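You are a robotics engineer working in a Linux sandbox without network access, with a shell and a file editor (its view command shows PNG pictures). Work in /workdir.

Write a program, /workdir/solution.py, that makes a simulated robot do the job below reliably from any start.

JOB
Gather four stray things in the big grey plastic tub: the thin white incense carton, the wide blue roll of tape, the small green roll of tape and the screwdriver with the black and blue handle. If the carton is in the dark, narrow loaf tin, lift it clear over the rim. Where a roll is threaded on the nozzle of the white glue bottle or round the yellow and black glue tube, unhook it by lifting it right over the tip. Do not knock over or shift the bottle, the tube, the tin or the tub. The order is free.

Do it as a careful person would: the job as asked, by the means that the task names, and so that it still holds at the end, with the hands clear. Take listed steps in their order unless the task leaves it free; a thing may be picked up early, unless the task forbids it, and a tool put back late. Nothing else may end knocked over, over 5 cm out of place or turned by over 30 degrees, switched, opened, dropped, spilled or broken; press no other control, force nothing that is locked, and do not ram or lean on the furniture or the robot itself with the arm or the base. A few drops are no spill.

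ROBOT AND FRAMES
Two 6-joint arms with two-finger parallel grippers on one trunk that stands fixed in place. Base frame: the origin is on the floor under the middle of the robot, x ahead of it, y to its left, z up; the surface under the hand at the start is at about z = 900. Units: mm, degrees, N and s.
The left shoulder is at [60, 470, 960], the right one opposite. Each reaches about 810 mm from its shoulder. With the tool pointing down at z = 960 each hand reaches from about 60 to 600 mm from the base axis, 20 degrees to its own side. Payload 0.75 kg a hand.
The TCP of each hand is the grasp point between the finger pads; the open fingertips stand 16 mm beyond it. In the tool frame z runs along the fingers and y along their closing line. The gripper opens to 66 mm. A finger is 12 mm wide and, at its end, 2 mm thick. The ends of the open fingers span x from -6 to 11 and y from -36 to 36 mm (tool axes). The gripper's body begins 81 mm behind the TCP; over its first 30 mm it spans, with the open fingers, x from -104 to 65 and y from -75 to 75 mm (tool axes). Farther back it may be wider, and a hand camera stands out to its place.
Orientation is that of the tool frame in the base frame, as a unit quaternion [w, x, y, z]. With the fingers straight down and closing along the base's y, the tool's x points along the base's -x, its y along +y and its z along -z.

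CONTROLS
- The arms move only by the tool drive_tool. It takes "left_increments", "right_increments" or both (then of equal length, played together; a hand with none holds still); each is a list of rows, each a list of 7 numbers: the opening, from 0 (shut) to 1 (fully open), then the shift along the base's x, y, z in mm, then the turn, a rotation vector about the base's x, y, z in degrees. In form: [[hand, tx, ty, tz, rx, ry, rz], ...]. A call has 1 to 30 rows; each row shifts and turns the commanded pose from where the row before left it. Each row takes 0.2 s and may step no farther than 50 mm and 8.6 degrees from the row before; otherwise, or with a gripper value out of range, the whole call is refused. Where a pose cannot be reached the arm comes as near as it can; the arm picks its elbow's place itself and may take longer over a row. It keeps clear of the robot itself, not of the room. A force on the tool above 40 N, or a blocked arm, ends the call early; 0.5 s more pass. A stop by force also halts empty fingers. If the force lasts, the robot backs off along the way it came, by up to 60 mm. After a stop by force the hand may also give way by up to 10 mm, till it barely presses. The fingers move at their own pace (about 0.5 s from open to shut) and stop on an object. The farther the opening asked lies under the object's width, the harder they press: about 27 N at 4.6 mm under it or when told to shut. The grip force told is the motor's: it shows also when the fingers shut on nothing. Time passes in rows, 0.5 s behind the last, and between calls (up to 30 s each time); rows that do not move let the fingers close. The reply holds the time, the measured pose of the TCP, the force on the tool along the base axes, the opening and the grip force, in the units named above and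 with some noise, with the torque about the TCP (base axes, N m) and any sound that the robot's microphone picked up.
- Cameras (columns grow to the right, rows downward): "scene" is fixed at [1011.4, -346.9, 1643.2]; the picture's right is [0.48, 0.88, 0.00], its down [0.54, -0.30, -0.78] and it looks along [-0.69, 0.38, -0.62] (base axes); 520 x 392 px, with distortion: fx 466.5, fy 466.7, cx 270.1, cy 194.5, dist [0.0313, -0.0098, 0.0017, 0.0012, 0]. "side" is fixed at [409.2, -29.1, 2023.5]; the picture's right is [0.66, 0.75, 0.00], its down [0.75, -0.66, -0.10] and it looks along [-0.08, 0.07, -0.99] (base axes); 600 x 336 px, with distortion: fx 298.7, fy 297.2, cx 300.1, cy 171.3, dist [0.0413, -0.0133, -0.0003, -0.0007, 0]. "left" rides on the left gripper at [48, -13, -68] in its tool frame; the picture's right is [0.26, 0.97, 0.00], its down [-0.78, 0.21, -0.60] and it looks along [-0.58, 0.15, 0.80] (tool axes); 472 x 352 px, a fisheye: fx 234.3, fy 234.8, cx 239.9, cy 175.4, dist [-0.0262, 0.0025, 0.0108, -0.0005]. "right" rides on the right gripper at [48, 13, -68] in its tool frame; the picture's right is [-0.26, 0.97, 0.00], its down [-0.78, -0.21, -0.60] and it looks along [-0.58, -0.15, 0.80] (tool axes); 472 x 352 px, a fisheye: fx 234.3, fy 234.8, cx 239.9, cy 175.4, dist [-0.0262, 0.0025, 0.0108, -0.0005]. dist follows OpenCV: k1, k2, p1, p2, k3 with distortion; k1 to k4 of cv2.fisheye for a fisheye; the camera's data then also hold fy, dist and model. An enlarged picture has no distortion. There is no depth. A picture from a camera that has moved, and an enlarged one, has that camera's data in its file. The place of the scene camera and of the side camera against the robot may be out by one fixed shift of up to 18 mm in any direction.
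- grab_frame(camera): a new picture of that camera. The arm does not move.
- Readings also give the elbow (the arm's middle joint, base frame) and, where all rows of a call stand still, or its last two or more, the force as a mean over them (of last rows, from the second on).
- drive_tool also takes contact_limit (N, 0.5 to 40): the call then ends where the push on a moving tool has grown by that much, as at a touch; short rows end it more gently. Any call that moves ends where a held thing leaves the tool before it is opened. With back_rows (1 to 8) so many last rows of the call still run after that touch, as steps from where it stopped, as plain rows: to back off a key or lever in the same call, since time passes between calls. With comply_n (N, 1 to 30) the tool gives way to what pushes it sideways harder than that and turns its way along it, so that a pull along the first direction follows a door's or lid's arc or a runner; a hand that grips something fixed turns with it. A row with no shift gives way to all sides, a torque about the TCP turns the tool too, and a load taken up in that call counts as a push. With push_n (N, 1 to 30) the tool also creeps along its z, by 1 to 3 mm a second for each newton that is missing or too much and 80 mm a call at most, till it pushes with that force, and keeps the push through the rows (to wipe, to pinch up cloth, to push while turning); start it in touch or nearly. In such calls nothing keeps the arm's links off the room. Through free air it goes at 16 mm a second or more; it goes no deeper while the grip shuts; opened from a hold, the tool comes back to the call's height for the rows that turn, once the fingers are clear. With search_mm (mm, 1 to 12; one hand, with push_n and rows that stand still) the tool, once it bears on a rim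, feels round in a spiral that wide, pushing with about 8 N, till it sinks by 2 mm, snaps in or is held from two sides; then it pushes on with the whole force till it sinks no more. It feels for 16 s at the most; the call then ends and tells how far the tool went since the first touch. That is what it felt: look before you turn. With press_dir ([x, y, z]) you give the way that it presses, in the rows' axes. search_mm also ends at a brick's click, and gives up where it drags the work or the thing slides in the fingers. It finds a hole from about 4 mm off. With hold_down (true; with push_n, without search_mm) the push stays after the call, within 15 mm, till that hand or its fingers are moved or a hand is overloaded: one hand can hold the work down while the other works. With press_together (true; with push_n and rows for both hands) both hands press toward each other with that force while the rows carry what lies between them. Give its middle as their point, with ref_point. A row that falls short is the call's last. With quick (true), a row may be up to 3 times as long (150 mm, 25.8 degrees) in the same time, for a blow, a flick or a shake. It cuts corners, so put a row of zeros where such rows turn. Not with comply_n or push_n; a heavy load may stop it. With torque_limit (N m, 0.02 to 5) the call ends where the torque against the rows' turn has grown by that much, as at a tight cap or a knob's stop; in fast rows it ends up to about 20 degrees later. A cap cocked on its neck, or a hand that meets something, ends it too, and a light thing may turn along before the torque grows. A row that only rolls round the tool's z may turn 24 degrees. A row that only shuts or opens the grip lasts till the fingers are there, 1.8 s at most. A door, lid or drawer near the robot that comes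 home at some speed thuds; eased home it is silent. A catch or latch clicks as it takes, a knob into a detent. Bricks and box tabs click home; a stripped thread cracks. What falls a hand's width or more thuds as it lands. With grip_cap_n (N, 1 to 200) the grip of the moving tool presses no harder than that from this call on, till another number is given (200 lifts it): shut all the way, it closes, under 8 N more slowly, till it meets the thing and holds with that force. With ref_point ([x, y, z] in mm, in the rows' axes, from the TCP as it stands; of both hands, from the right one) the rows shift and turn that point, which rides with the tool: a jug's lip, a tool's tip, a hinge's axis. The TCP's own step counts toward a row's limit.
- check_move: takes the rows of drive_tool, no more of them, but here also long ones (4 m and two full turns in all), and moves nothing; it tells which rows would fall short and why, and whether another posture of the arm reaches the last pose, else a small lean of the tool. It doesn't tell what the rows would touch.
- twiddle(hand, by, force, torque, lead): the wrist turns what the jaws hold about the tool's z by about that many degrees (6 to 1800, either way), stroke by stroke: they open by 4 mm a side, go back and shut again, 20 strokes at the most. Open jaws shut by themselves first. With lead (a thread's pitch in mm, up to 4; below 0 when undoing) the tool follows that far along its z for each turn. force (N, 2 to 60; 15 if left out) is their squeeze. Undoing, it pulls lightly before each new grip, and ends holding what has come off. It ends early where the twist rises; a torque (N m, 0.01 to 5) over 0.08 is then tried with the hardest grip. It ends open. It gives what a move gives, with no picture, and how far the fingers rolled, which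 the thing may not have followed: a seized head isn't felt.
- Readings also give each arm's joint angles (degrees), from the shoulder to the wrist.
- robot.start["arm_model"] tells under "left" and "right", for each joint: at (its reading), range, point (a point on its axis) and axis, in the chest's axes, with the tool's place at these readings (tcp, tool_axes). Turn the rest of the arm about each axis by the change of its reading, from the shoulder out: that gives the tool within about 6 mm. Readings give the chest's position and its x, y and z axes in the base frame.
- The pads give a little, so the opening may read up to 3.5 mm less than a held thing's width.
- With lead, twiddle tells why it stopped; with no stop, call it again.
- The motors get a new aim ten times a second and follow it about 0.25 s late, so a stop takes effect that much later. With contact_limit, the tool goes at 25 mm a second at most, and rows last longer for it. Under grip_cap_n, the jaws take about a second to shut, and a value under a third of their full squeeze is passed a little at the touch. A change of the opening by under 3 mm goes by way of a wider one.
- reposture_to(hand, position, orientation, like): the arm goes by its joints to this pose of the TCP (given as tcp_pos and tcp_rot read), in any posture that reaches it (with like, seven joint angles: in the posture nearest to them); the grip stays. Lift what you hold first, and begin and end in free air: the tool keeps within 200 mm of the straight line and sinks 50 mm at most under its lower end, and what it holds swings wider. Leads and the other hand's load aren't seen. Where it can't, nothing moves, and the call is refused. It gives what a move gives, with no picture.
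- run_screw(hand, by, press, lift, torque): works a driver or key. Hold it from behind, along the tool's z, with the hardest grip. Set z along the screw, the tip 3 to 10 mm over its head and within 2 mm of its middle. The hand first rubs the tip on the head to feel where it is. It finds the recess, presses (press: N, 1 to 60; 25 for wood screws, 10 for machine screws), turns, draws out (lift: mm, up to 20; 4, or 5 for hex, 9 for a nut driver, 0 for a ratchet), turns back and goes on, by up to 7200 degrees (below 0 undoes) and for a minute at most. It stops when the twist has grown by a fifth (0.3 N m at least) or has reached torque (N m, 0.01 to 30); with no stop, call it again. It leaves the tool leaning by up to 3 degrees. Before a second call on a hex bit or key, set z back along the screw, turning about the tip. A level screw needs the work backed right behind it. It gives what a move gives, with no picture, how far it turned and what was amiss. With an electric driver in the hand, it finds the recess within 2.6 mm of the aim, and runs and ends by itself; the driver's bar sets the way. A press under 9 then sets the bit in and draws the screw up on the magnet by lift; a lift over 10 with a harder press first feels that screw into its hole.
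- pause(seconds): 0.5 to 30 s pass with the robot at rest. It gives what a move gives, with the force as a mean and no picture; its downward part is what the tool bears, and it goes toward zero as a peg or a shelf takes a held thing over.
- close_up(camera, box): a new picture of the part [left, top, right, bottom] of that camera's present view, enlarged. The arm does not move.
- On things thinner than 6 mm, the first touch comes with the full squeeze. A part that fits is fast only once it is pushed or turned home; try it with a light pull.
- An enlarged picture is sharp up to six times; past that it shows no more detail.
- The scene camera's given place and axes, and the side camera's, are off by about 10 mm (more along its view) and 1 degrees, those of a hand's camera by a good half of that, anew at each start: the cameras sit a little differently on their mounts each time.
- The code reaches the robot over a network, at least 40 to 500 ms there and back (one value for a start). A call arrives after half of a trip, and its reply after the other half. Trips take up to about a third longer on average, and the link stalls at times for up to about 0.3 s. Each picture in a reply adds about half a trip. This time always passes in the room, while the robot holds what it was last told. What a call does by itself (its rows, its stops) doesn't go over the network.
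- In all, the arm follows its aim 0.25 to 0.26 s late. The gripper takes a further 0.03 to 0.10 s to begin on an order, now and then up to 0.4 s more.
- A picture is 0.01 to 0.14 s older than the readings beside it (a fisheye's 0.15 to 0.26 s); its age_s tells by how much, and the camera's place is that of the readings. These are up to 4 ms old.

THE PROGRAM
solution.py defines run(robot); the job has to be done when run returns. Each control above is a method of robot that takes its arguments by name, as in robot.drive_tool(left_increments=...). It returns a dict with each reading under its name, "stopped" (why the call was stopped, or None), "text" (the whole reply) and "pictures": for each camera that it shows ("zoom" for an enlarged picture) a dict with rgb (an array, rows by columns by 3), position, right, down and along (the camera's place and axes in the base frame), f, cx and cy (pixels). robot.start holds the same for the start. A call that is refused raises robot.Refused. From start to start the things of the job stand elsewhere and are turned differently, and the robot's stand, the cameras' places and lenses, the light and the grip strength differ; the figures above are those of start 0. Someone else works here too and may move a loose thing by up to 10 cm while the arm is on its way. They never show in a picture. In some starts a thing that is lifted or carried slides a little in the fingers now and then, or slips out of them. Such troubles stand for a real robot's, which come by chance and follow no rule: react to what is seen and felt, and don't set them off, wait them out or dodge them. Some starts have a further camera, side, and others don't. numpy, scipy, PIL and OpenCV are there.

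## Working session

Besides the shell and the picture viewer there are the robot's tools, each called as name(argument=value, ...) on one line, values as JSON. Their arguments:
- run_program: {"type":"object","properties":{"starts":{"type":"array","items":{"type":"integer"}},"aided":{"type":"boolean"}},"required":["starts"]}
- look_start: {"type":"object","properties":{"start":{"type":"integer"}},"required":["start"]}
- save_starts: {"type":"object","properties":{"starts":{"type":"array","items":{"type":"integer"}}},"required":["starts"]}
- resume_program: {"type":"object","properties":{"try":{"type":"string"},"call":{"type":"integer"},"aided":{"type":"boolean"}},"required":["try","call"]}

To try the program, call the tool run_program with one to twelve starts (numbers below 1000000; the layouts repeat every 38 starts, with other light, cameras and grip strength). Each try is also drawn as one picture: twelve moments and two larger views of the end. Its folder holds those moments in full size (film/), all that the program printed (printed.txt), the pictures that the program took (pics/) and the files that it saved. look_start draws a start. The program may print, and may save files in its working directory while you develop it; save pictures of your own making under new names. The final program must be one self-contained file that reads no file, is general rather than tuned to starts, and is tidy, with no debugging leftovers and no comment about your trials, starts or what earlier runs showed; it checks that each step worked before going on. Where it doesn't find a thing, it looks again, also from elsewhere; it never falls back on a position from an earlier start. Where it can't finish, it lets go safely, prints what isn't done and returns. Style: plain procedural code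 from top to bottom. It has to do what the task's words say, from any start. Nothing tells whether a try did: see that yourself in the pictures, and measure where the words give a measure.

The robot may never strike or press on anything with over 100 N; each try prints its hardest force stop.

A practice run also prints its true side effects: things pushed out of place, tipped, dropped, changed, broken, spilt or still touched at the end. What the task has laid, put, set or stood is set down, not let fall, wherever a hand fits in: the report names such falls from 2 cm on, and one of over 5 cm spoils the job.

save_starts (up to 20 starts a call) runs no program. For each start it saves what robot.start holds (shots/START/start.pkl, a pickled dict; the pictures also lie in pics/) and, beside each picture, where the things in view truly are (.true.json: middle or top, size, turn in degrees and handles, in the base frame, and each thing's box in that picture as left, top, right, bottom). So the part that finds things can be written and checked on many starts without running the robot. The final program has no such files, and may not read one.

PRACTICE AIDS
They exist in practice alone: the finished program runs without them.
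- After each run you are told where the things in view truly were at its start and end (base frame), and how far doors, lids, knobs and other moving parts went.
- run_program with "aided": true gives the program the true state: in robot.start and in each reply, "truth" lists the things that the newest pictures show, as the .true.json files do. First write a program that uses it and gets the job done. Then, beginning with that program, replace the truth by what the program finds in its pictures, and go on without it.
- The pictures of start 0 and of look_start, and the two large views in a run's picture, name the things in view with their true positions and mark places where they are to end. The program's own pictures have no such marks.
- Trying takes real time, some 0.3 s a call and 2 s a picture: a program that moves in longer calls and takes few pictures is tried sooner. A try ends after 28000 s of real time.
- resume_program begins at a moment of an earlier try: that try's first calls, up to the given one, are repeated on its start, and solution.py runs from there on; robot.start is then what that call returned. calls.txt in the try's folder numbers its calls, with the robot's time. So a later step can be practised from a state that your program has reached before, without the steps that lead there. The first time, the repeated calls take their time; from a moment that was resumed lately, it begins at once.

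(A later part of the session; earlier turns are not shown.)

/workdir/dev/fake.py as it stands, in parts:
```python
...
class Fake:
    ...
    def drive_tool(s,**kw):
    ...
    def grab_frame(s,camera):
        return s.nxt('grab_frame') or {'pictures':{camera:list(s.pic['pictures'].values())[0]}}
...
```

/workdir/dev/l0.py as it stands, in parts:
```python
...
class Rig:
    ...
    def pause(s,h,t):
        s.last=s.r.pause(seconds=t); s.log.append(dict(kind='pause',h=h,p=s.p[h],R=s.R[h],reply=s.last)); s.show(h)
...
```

View /workdir/view/a.png

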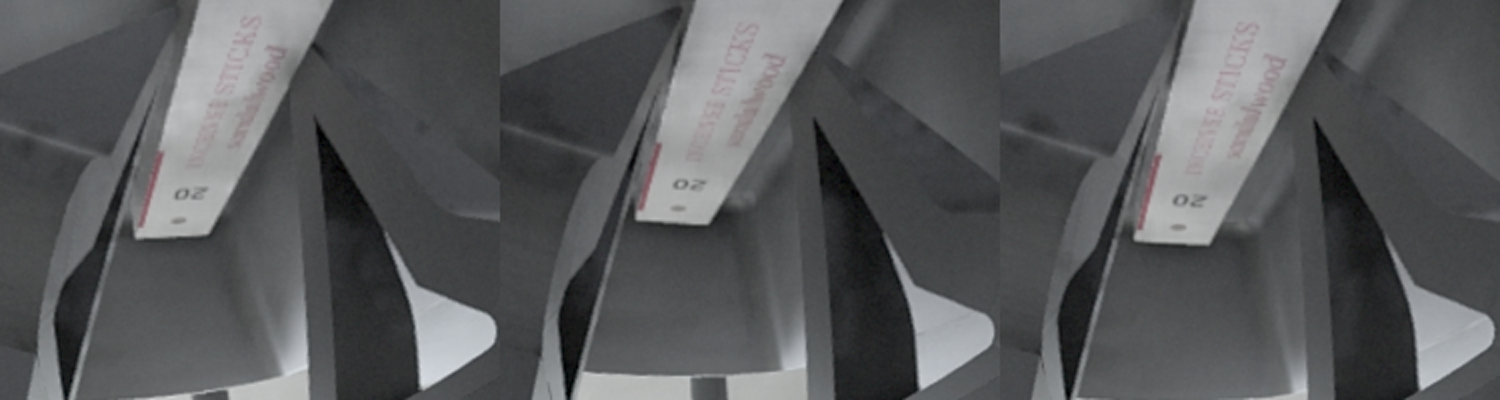

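```bash
cd /workdir && cp solution.py dev/sol_014.py; grep -nE " (349.9|475.7|584.8|349.8|475.6) s" runs/014_start26/calls.txt; cat > solution.py <<'E'
import numpy as np
def run(robot):
    def show(r,tag):
        p=robot.grab_frame(camera='left'); t=[t for t in p['truth'] if t['name']=='incense box']
        print(tag,r['time'],r['left_tcp_pos'],r['left_gripper_width'],t and (t[0]['centre'],t[0]['tilt'],t[0]['foot_top_z']),r['stopped'])
    show(robot.pause(seconds=0.5),'start')
    for i in range(9):
        r=robot.drive_tool(left_increments=[[0,0,0.3,5,0,0,0]]*3); show(r,'up')
        if r['stopped']: return
    for i in range(3): show(robot.pause(seconds=6),'hold')
E
```

```text
182:182 349.9 s drive_tool
249:249 475.7 s drive_tool
316:316 584.8 s drive_tool
```

resume_program(try="014_start26", call=182, aided=true)

```text
start 26: the program ran to its end; ended at 386 s after 26 calls; force stops 0; side effects: incense is still touched; picture: runs/015_start26/film.png
truly, at the start (base frame, mm): incense box middle [399.0, 145.0, 911.0], turned -90.0 degrees; scrap tub middle [430.0, -100.0, 945.0], turned -90.0 degrees; insulating tape middle [513.0, -387.0, 1030.0], turned 110.0 degrees; masking tape middle [390.0, -357.0, 912.0], turned -90.0 degrees; bit screwdriver middle [622.0, 353.0, 914.0], turned 108.0 degrees; contact glue tube middle [380.0, -340.0, 975.0], turned -90.0 degrees; glue bottle middle [513.0, -387.0, 987.0], turned 110.0 degrees; loaf tin middle [415.0, 145.0, 935.0], turned 0.0 degrees; 13 amp fuse middle [577.0, -212.0, 903.0], turned -10.0 degrees
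truly, at the end (base frame, mm): incense box middle [410.0, 126.0, 1031.0], turned -92.0 degrees; scrap tub middle [430.0, -100.0, 945.0], turned -90.0 degrees; insulating tape middle [513.0, -387.0, 1030.0], turned 110.0 degrees; masking tape middle [436.0, -173.0, 916.0], turned 113.0 degrees; bit screwdriver middle [369.0, -134.0, 919.0], turned -17.0 degrees; contact glue tube middle [380.0, -340.0, 975.0], turned -90.0 degrees; glue bottle middle [513.0, -387.0, 987.0], turned 110.0 degrees; loaf tin middle [415.0, 145.0, 935.0], turned 0.0 degrees; black lead plug middle [673.0, 132.0, 943.0], turned -90.0 degrees; red lead plug middle [673.0, 108.0, 943.0], turned -90.0 degrees; black test lead middle [657.0, 2.0, 905.0]; meter dial middle [728.0, 120.0, 939.0], turned to 0.0 degrees (shut 0.0, open 165.0); red test lead middle [692.0, 2.0, 905.0]; multimeter middle [740.0, 120.0, 919.0], turned -90.0 degrees; top tool drawer middle [529.0, -91.0, 756.0], slid to 0.0 (shut 0.0, open 420.0); red test probe middle [717.0, -110.0, 907.0], turned -90.0 degrees
truly, parts that move: direction switch slides from -4 (shut) to 4 (open) mm: -0 at the start, -0 to -0 on the way, -0 at the end; driver trigger slides from 0 (shut) to 8 (open) mm: -0 at the start, -0 to -0 on the way, -0 at the end; driver chuck turns from 0 (shut) to 360 (open) degrees: -0 at the start, -0 to -0 on the way, -0 at the end; meter dial turns from 0 (shut) to 165 (open) degrees: 0 at the start, 0 to 0 on the way, 0 at the end; top tool drawer slides from 0 (shut) to 420 (open) mm: 0 at the start, 0 to 0 on the way, 0 at the end
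start 351.1 [405.8, 125.7, 928.9] 26.0 ([409.0, 121.0, 911.0], 90, [904.0, 918.0]) None
up 352.6 [402.4, 129.0, 931.4] 26.0 ([406.0, 124.0, 913.0], 89, [905.0, 921.0]) None
up 354.2 [401.8, 129.5, 939.4] 26.0 ([405.0, 124.0, 921.0], 89, [912.0, 930.0]) None
up 355.7 [403.1, 129.4, 951.1] 26.0 ([406.0, 124.0, 933.0], 88, [923.0, 943.0]) None
up 357.3 [403.7, 130.8, 962.7] 26.0 ([407.0, 126.0, 945.0], 88, [935.0, 955.0]) None
up 358.9 [405.1, 130.8, 977.4] 26.0 ([408.0, 126.0, 959.0], 88, [949.0, 969.0]) None
up 360.4 [405.7, 130.8, 992.8] 26.0 ([409.0, 125.0, 975.0], 88, [965.0, 985.0]) None
up 362.0 [406.3, 130.9, 1009.1] 26.0 ([409.0, 125.0, 991.0], 88, [981.0, 1001.0]) None
up 363.6 [407.0, 131.1, 1026.5] 26.0 ([410.0, 125.0, 1008.0], 88, [999.0, 1018.0]) None
up 365.1 [406.5, 131.9, 1044.0] 26.0 ([410.0, 126.0, 1026.0], 89, [1017.0, 1035.0]) None
hold 372.1 [407.0, 131.6, 1046.6] 26.0 ([410.0, 126.0, 1029.0], 89, [1020.0, 1037.0]) None
hold 379.0 [407.0, 132.0, 1048.2] 25.9 ([410.0, 126.0, 1030.0], 89, [1022.0, 1038.0]) None
hold 386.0 [406.8, 131.9, 1049.4] 25.9 ([410.0, 126.0, 1031.0], 89, [1023.0, 1039.0]) None
```

```bash
cd /workdir && cat src/p*.py dev/proxy.py > solution.py && wc -l src/*.py dev/proxy.py && cat src/p0_head.py src/p1_kin.py src/p2_move.py
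```

```text
   19 src/p0_head.py
   87 src/p1_kin.py
   89 src/p2_move.py
  161 src/p3_cam.py
   83 src/p4_survey.py
  289 src/p5_find.py
  324 src/p6_plan.py
  293 src/p7_job.py
   28 dev/proxy.py
 1373 total
"""Gather the carton, both rolls of tape and the screwdriver in the grey tub.

The arms first look over the bench.  Those pictures show how the joints and the hand
cameras differ from their readings, and where everything stands.  Each thing is then looked
at from close by, picked up, set down on the floor of the tub and looked for there.
Units: mm, degrees, N.  Poses are true poses in the base frame unless they are called read.
"""
from collections import Counter
from functools import cache
from itertools import product
from types import SimpleNamespace as Record

import cv2
import numpy as np
from scipy.linalg import eigvalsh
from scipy.sparse import csr_matrix
from scipy.sparse.csgraph import connected_components
from scipy.spatial.transform import Rotation

# ---------------------------------------------------------------- geometry of the arms

SIDE = {'left': 1, 'right': -1}
UPPER_ARM, FOREARM, WRIST, ELBOW_BEND = 305.85, 300.0, 199.74, 11.227
JOINT_LOW = np.array([-110, -75, 29, -60, 12, -168])
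JOINT_HIGH = np.array([110, 66, 150, 60, 122, 168])
EASY_REACH = 575.0  # of the wrist from the shoulder; the elbow's least bend allows 23 more
UP = np.array([0.0, 0.0, 1.0])


def unit(v):
    return v / (np.linalg.norm(v, axis=-1, keepdims=True) + 1e-12)


def turn_y(angle):
    c, s = np.cos(np.radians(angle)), np.sin(np.radians(angle))
    return np.array([[c, 0, s], [0, 1, 0], [-s, 0, c]])


def turn_z(angle):
    c, s = np.cos(np.radians(angle)), np.sin(np.radians(angle))
    return np.array([[c, -s, 0], [s, c, 0], [0, 0, 1]])


def turn_by(vector):
    return Rotation.from_rotvec(vector, degrees=True).as_matrix()


def turn_between(before, after):
    return Rotation.from_matrix(after @ before.T).as_rotvec(degrees=True)


def heading(v):
    return np.degrees(np.arctan2(v[1], v[0]))


def wrap(angle, period=360):
    return (angle + period / 2) % period - period / 2


def shoulder(hand):
    return np.array([60.0, 470.0 * SIDE[hand], 960.0])


def tool_axes(yaw, tilt=0, spin=0):
    """Fingers down, leaning by tilt toward the heading yaw, spun about their own line."""
    return turn_z(yaw) @ turn_y(-tilt) @ turn_z(spin) @ np.diag([-1.0, 1.0, -1.0])


def arm_points(hand, q):
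    """Elbow, wrist, TCP and tool axes at the six joint angles q."""
    sense = -SIDE[hand]
    waist = turn_z(sense * q[0])
    elbow = shoulder(hand) + waist @ turn_y(q[1] + ELBOW_BEND)[:, 2] * UPPER_ARM
    forearm = waist @ turn_y(q[1] + q[2])
    wrist = elbow + forearm[:, 2] * FOREARM
    axes = forearm @ turn_z(sense * q[3]) @ turn_y(q[4]) @ turn_z(sense * q[5])
    return elbow, wrist, wrist + axes[:, 2] * WRIST, axes


def tool_pose(hand, q):
    return arm_points(hand, q)[2:]


def joints_for(hand, tcp, axes):
    """Joint angles, elbow up, that give this pose."""
    sense = -SIDE[hand]
    wrist = tcp - axes[:, 2] * WRIST - shoulder(hand)
    cosine = (wrist @ wrist - UPPER_ARM ** 2 - FOREARM ** 2) / (2 * UPPER_ARM * FOREARM)
    bend = np.arccos(np.clip(cosine, -1, 1))
    lean = (np.arctan2(np.hypot(*wrist[:2]), wrist[2])
            - np.arctan2(FOREARM * np.sin(bend), UPPER_ARM + FOREARM * np.cos(bend)))
    bend, lean = np.degrees([bend, lean])
    rest = (turn_z(heading(wrist)) @ turn_y(lean + bend)).T @ axes
    return np.array([sense * heading(wrist), lean - ELBOW_BEND, bend + ELBOW_BEND,
                     sense * heading(rest[:2, 2]), np.degrees(np.arccos(np.clip(rest[2, 2], -1, 1))),
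                     sense * heading([-rest[2, 0], rest[2, 1]])])


def in_range(q):
    return bool(np.all(q > JOINT_LOW) and np.all(q < JOINT_HIGH))


def read_joints(reply, hand):
    return np.array(reply[hand + '_joint angles'], float)[[0, 1, 3, 4, 5, 6]]


# ---------------------------------------------------------------- moving the arms

FULL_OPENING = 66.0
FAST, CARRY, STEADY, SLOW = 40, 25, 12, 5  # mm a row


def true_pose(hand, read, errors):
    tcp, axes = tool_pose(hand, read + errors[:6])
    return tcp - UP * errors[12], axes


def as_read(rig, hand, q):
    """What the joints read when the arm truly has this posture."""
    tcp, axes = tool_pose(hand, q)
    return joints_for(hand, tcp + UP * rig.errors[hand][12], axes) - rig.errors[hand][:6]


def pose_now(rig, hand):
    return true_pose(hand, read_joints(rig.reply, hand), rig.errors[hand])


def joint_lags(rig, hand, q):
    """Friction and weight leave each joint off its aim: by row 0 as it rises, row 1 as it falls."""
    _, wrist, tcp, _ = arm_points(hand, q)
    wrist_out, tcp_out = [np.linalg.norm((p - shoulder(hand))[:2]) / 1000 for p in (wrist, tcp)]
    droop = 1.5 * (tcp_out - wrist_out)
    return rig.lag[hand] + [[-0.2, -0.15 + 0.7 * wrist_out, 0.0, -0.1, droop - 0.22, -0.2],
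                            [0.2, 0.7 + 3.3 * wrist_out, 0.8, 0.1, droop + 0.15, 0.2]]


def reposture(rig, hand, q):
    """Go by the joints to a posture in free air, which also settles what the arm's aim is."""
    aim = as_read(rig, hand, q)
    tcp, axes = tool_pose(hand, aim)
    x, y, z, w = Rotation.from_matrix(axes).as_quat()
    rig.reply = rig.robot.reposture_to(hand=hand, position=tcp.tolist(), orientation=[w, x, y, z],
                                       like=np.insert(aim, 2, 0).tolist())
    rig.aim[hand] = aim


def lead_aims(rig, hand, path, step):
    """Aims, one a row, that draw the joints along the path; and each joint's last one-way run."""
    last, aims, run = read_joints(rig.reply, hand), [rig.aim[hand]], np.zeros(6)
    for q in [as_read(rig, hand, q) for q in np.reshape(path, (-1, 6))]:
        moves = np.abs(q - last) > 0.06
        lead = -np.where(q > last, *joint_lags(rig, hand, q))
        taken_up = np.where(moves, last + lead, aims[-1])
        if step < FAST and np.abs(taken_up - aims[-1]).max() > 0.6:
            aims.append(taken_up)
        start, goal = aims[-1], np.where(moves, q + lead, taken_up)
        poses = [tool_pose(hand, a) for a in np.linspace(start, goal, 5)]
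        size = max(max(np.linalg.norm(p1 - p0), 5 * np.linalg.norm(turn_between(r0, r1)))
                   for (p0, r0), (p1, r1) in zip(poses, poses[1:]))
        aims += list(np.linspace(start, goal, int(4 * size / step) + 2)[1:])
        run = np.where(moves, np.where((q - last) * run > 0, run, 0) + q - last, run)
        last = np.where(moves, q, last)
    return aims, run


def drive(rig, paths, step=FAST, **options):
    """Take each named arm through its joint positions.  False if the move was stopped."""
    plans = {hand: lead_aims(rig, hand, path, step) for hand, path in paths.items()}
    count = max(len(aims) for aims, _ in plans.values()) + 1
    rows = {}
    for hand, (aims, _) in plans.items():
        poses = [tool_pose(hand, a) for a in aims + aims[-1:] * (count - len(aims))]
        rows[hand + '_increments'] = [
            [rig.opening[hand] / FULL_OPENING, *(p1 - p0).tolist(), *turn_between(r0, r1).tolist()]
            for (p0, r0), (p1, r1) in zip(poses, poses[1:])]
    for first in range(0, count - 1, 30):
        rig.reply = rig.robot.drive_tool(**{k: v[first:first + 30] for k, v in rows.items()}, **options)
        if rig.reply['stopped']:
            rig.aim.update({hand: read_joints(rig.reply, hand) for hand in paths})
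            return False
    for hand, (aims, run) in plans.items():
        rig.aim[hand] = aims[-1]
        surprise = read_joints(rig.reply, hand) - aims[-1] - joint_lags(rig, hand, aims[-1])
        rig.lag[hand] += np.clip(surprise, -0.5, 0.5) * [run > 0.25, run < -0.25] * (0.7 if step < FAST else 0.25)
    return True


def straight(hand, start, end, spacing=10):
    """Joint positions along the straight way between two poses."""
    shift, turn = end[0] - start[0], turn_between(start[1], end[1])
    count = int(max(np.linalg.norm(shift), 5 * np.linalg.norm(turn)) / spacing) + 1
    return np.array([joints_for(hand, start[0] + t * shift, turn_by(t * turn) @ start[1])
                     for t in np.arange(1, count + 1) / count])
```

```bash
cd /workdir && cat src/p3_cam.py src/p4_survey.py
```

```text
# ---------------------------------------------------------------- pictures and self-calibration

# Spread of an arm's unknown errors: six joint offsets, shift and turn of its camera, and its sag.
ERROR_SPREAD = np.array([0.8, 0.4, 0.3, 3.0, 1.0, 1.5, 8, 8, 8, 0.5, 0.5, 0.4, 1.0])


def pixel_rays(lens, pixels):
    """Unit rays, in the camera's axes, through these pixels."""
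    x = (np.asarray(pixels, float) - lens.centre) / lens.focal
    if lens.fisheye is None:
        return unit(np.concatenate([x, np.ones_like(x[..., :1])], -1))
    radius = np.linalg.norm(x, axis=-1, keepdims=True) + 1e-9
    angle = radius
    for _ in range(8):
        angle = radius / np.polyval([*lens.fisheye[::-1], 1], angle ** 2)
    return np.concatenate([x * np.sin(angle) / radius, np.cos(angle)], -1)


def project(view, points):
    """Pixels at which a view shows these points."""
    v = (np.asarray(points, float) - view.eye) @ view.axes
    if view.lens.fisheye is None:
        return v[..., :2] / np.maximum(v[..., 2:], 1e-3) * view.lens.focal + view.lens.centre
    radius = np.linalg.norm(v[..., :2], axis=-1, keepdims=True) + 1e-9
    angle = np.arctan2(radius, v[..., 2:])
    bent = angle * np.polyval([*view.lens.fisheye[::-1], 1], angle ** 2)
    return v[..., :2] / radius * bent * view.lens.focal + view.lens.centre


def make_view(picture, hand, reply):
    """A hand camera's picture, with the camera's place as read, in the tool frame."""
    q = read_joints(reply, hand)
    tcp, tool = tool_pose(hand, q)
    left, _, right = np.linalg.svd(np.stack([picture[k] for k in ('right', 'down', 'along')], 1))
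    lens = Record(centre=np.array([picture['cx'], picture['cy']]),
                  focal=np.array([picture['f'], picture.get('fy', picture['f'])]),
                  fisheye=np.array(picture['dist']) if picture.get('model') == 'fisheye' else None)
    return Record(hand=hand, q=q, lens=lens, rgb=np.asarray(picture['rgb']), layers={}, boxes=[],
                  opening=reply[hand + '_gripper_width'],
                  mount=tool.T @ (picture['position'] - tcp), mount_axes=tool.T @ left @ right)


def place_view(view, errors):
    view.tcp, view.tool = true_pose(view.hand, view.q, errors)
    view.eye = view.tcp + view.tool @ (view.mount + errors[6:9])
    view.axes = view.tool @ turn_by(errors[9:12]) @ view.mount_axes


def free_pixels(views):
    """Pixels of a hand's camera that show the room: the rest is dark in every view."""
    bright = np.percentile([cv2.GaussianBlur(v.rgb.max(2), (0, 0), 1) for v in views], 90, axis=0)
    _, patches = cv2.connectedComponents((bright < 0.55 * np.percentile(bright, 75)).astype(np.uint8))
    at_border = np.unique(np.concatenate([patches[-1], patches[:, 0], patches[:, -1]]))
    free = ~np.isin(patches, at_border[at_border > 0])
    return cv2.erode(free.astype(np.uint8), np.ones((5, 5))) > 0


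def white_level(views, free):
    """The colour in which a camera shows the light grey of the bench."""
    pixels = np.vstack([v.rgb[free][::7] for v in views]).astype(np.float32)
    low, high = np.percentile(pixels.sum(1), [55, 85])
    return np.median(pixels[(pixels.sum(1) > low) & (pixels.sum(1) <= high)], 0)


def find_features(view):
    grey = cv2.cvtColor(view.rgb, cv2.COLOR_RGB2GRAY)
    inner = cv2.erode(view.free.astype(np.uint8), np.ones((7, 7)))
    sift = cv2.SIFT_create(1200, 3, 0.012, 10, 1.6, cv2.CV_32F, True)
    spots, marks = sift.detectAndCompute(grey, inner)
    marks = np.zeros((0, 128), np.float32) if marks is None else marks
    view.rays = pixel_rays(view.lens, np.reshape([s.pt for s in spots], (-1, 2)))
    view.marks = np.sqrt(marks / (marks.sum(1, keepdims=True) + 1e-6))


def match_views(a, b):
    """Pairs of feature numbers that look alike in two views."""
    if min(len(a.marks), len(b.marks)) < 10:
        return np.zeros((0, 2), int)
    distance = 1 - a.marks @ b.marks.T
    best, (nearest, second) = distance.argmin(1), np.partition(distance, 1, axis=1)[:, :2].T
    sure = (nearest < 0.6 * second) & (distance.argmin(0)[best] == np.arange(len(best)))
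    return np.stack([np.flatnonzero(sure), best[sure]], 1)


def epipolar_miss(eye_a, ray_a, eye_b, ray_b):
    """Angle by which two rays miss each other."""
    base = unit(eye_b - eye_a)
    across_a, across_b = np.cross(base, ray_a), np.cross(base, ray_b)
    size = np.sqrt((across_a ** 2).sum(-1) + (across_b ** 2).sum(-1) + 1e-6)
    return np.degrees((across_a * ray_b).sum(-1, keepdims=True) / size[:, None])


def meeting_points(eyes, rays, track, weight):
    """For each track the point nearest to its rays."""
    across = (np.eye(3) - rays[:, :, None] * rays[:, None, :]) * weight[:, None, None]
    adder = csr_matrix((np.ones(len(track)), (track, np.arange(len(track)))))
    left = (adder @ across.reshape(-1, 9)).reshape(-1, 3, 3) + 1e-9 * np.eye(3)
    return np.linalg.solve(left, (adder @ np.einsum('nij,nj->ni', across, eyes))[..., None])[..., 0]


def robust_step(misses, x, spread, scale, noise):
    """One step of a fit that discounts misses beyond scale; x is expected within spread of 0."""
    miss = misses(x)
    slope = np.stack([(misses(x + step) - miss) * 100 for step in np.diag(spread) / 100], -1)
    flat, step = slope.reshape(-1, len(x)), np.zeros(len(x))
    for _ in range(6):
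        size = ((miss + slope @ step) ** 2).sum(1) / scale ** 2
        weight = np.repeat(1 / (noise * (1 + size)) ** 2, miss.shape[1])
        step = -np.linalg.solve(flat.T @ (flat * weight[:, None]) + np.eye(len(x)),
                                flat.T @ (weight * miss.ravel()) + x / spread)
    return x + step * spread


def calibrate(rig):
    """Fit both arms' errors so that the rays to like features meet, and keep those points."""
    views, spread = rig.views, np.tile(ERROR_SPREAD, 2)
    starts = np.cumsum([0] + [len(v.rays) for v in views])
    owner = np.repeat(np.arange(len(views)), np.diff(starts))
    rays = np.vstack([v.rays for v in views])
    first, second = np.vstack([pairs + starts[[i, j]] for i, j, pairs in rig.matches]).T

    def sights(x, *groups):
        for view in views:
            place_view(view, x[:13] if view.hand == 'left' else x[13:])
        eyes, axes = np.array([v.eye for v in views]), np.array([v.axes for v in views])
        return [part for group in groups for part in
                (eyes[owner[group]], np.einsum('nij,nj->ni', axes[owner[group]], rays[group]))]

    def pair_misses(x):
        return epipolar_miss(*sights(x, first, second))

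    def track_misses(x):
        eyes, lines = sights(x, seen)
        return np.degrees(unit(meeting_points(eyes, lines, track, weight)[track] - eyes) - lines)

    x = np.concatenate([rig.errors['left'], rig.errors['right']])
    for scale in (3, 1.5, 0.7, 0.3, 0.2):
        x = robust_step(pair_misses, x, spread, scale, max(scale, 0.3))
    good = np.abs(pair_misses(x)[:, 0]) < 0.3
    links = csr_matrix((np.ones(good.sum()), (first[good], second[good])), shape=(len(rays),) * 2)
    family = connected_components(links, directed=False)[1]
    seen = np.flatnonzero(np.bincount(family)[family] >= 3)
    track = np.unique(family[seen], return_inverse=True)[1]
    weight = np.ones(len(seen))
    for scale in (1, 0.5, 0.3, 0.3, 0.25, 0.25):
        for _ in range(2):
            eyes, lines = sights(x, seen)
            to_point = meeting_points(eyes, lines, track, weight)[track] - eyes
            miss = np.degrees(np.linalg.norm(unit(to_point) - lines, axis=1))
            weight = 1e5 / (1e4 + (to_point ** 2).sum(1)) / (1 + (miss / scale) ** 2) ** 2
        x = robust_step(track_misses, x, spread, scale, 0.15)
    rig.errors = {'left': x[:13], 'right': x[13:]}
    eyes, lines = sights(x, seen)
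    good = miss < 0.3
    count = np.bincount(track, good)
    mean_line = np.stack([np.bincount(track, good * c) for c in lines.T], 1) / np.maximum(count, 1)[:, None]
    sure = (count >= 3) & (np.linalg.norm(mean_line, axis=1) < np.cos(np.radians(4)))
    rig.points = meeting_points(eyes, lines, track, weight)[sure]
    return {hand: int(sum(views[i].hand == hand for i in owner[seen[good]])) for hand in SIDE}


# ---------------------------------------------------------------- looking over the bench

# Heading from the shoulder toward the middle, reach, height, tilt and spin of the tool.
SURVEY = [(-5, 270, 1250, 35, -120), (0, 400, 1150, 0, -90), (5, 400, 1150, 35, -60),
          (10, 370, 1140, 0, 0), (10, 260, 1290, 30, 20), (5, 330, 1280, 25, 90),
          (15, 440, 1150, 30, 130), (25, 420, 1140, -5, 80), (25, 350, 1160, -5, -30),
          (30, 480, 1170, 15, -90), (40, 440, 1270, 30, -45), (45, 330, 1140, 30, -15),
          (40, 360, 1170, 0, 30), (50, 380, 1280, 25, 90), (45, 520, 1150, 25, 120),
          (55, 460, 1190, 15, 0)]
PARKED = (0, 260, 1200, 0, 0)


def posture(hand, toward, reach, height, tilt, spin):
    yaw = -SIDE[hand] * toward
    tcp = shoulder(hand) * [1, 1, 0] + turn_z(yaw)[:, 0] * reach + UP * height
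    return joints_for(hand, tcp, tool_axes(yaw, tilt, spin * SIDE[hand]))


def beside_fingers(view):
    """Pixels that the fingers, at their present opening, do not hide."""
    shown = np.ones(view.rgb.shape[:2], np.uint8)
    for finger in project(view, view.tcp + finger_skin(round(view.opening)) @ view.tool.T).astype(np.int32):
        for cut in range(finger.shape[1] - 2):
            cv2.fillConvexPoly(shown, cv2.convexHull(finger[:, cut:cut + 2].reshape(-1, 2)), 0)
    return cv2.erode(shown, np.ones((7, 7))) > 0


def take_view(rig, hand):
    view = make_view(rig.robot.grab_frame(camera=hand)['pictures'][hand], hand, rig.reply)
    place_view(view, rig.errors[hand])
    view.boxes = boxes_of(rig)
    if hand in rig.free:
        view.free, view.white = rig.free[hand] & beside_fingers(view), rig.white[hand]
    return view


def add_view(rig, view):
    """Keep a view for the calibration."""
    find_features(view)
    for number, other in enumerate(rig.views):
        pairs = match_views(view, other)
        if len(pairs) >= 12:
            rig.matches.append((len(rig.views), number, pairs))
    rig.views.append(view)


def look_over(rig, hands=tuple(SIDE)):
    """Pictures of the whole bench, from other sides than the time before.

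    One arm looks from its own side to the middle while the other goes the opposite way.
    """
    flip, views = (1, 1, 1, 1, (-1) ** rig.surveys), []
    rig.surveys += 1
    for hand in hands:
        reposture(rig, hand, posture(hand, *PARKED))
    for pair in zip(SURVEY, SURVEY[::-1]):
        goals = {hand: posture(hand, *np.multiply(entry, flip)) for hand, entry in zip(SIDE, pair) if hand in hands}
        drive(rig, goals)
        views += [take_view(rig, hand) for hand in hands]
    drive(rig, {hand: posture(hand, *PARKED) for hand in hands})
    return views


def learn_cameras(rig, views):
    """Calibrate both arms and cameras with these views added; whether there was enough to go by."""
    for hand in SIDE:
        own = [view for view in views if view.hand == hand]
        rig.free[hand] = free_pixels(own)
        rig.white[hand] = white_level(own, rig.free[hand])
    for view in views:
        view.free, view.white = rig.free[view.hand], rig.white[view.hand]
        add_view(rig, view)
    return len(rig.matches) > 10 and min(calibrate(rig).values()) > 150


def new_rig(robot):
    """All that is known of the robot and the bench."""
    return Record(robot=robot, reply=robot.start, aim={}, way_out=[],
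                  opening={hand: FULL_OPENING for hand in SIDE},
                  lag={hand: np.zeros((2, 6)) for hand in SIDE},
                  errors={hand: np.zeros(13) for hand in SIDE},
                  views=[], matches=[], free={}, white={}, surveys=0,
                  things={}, lost=set(), tried=Counter(), failures=Counter())
```

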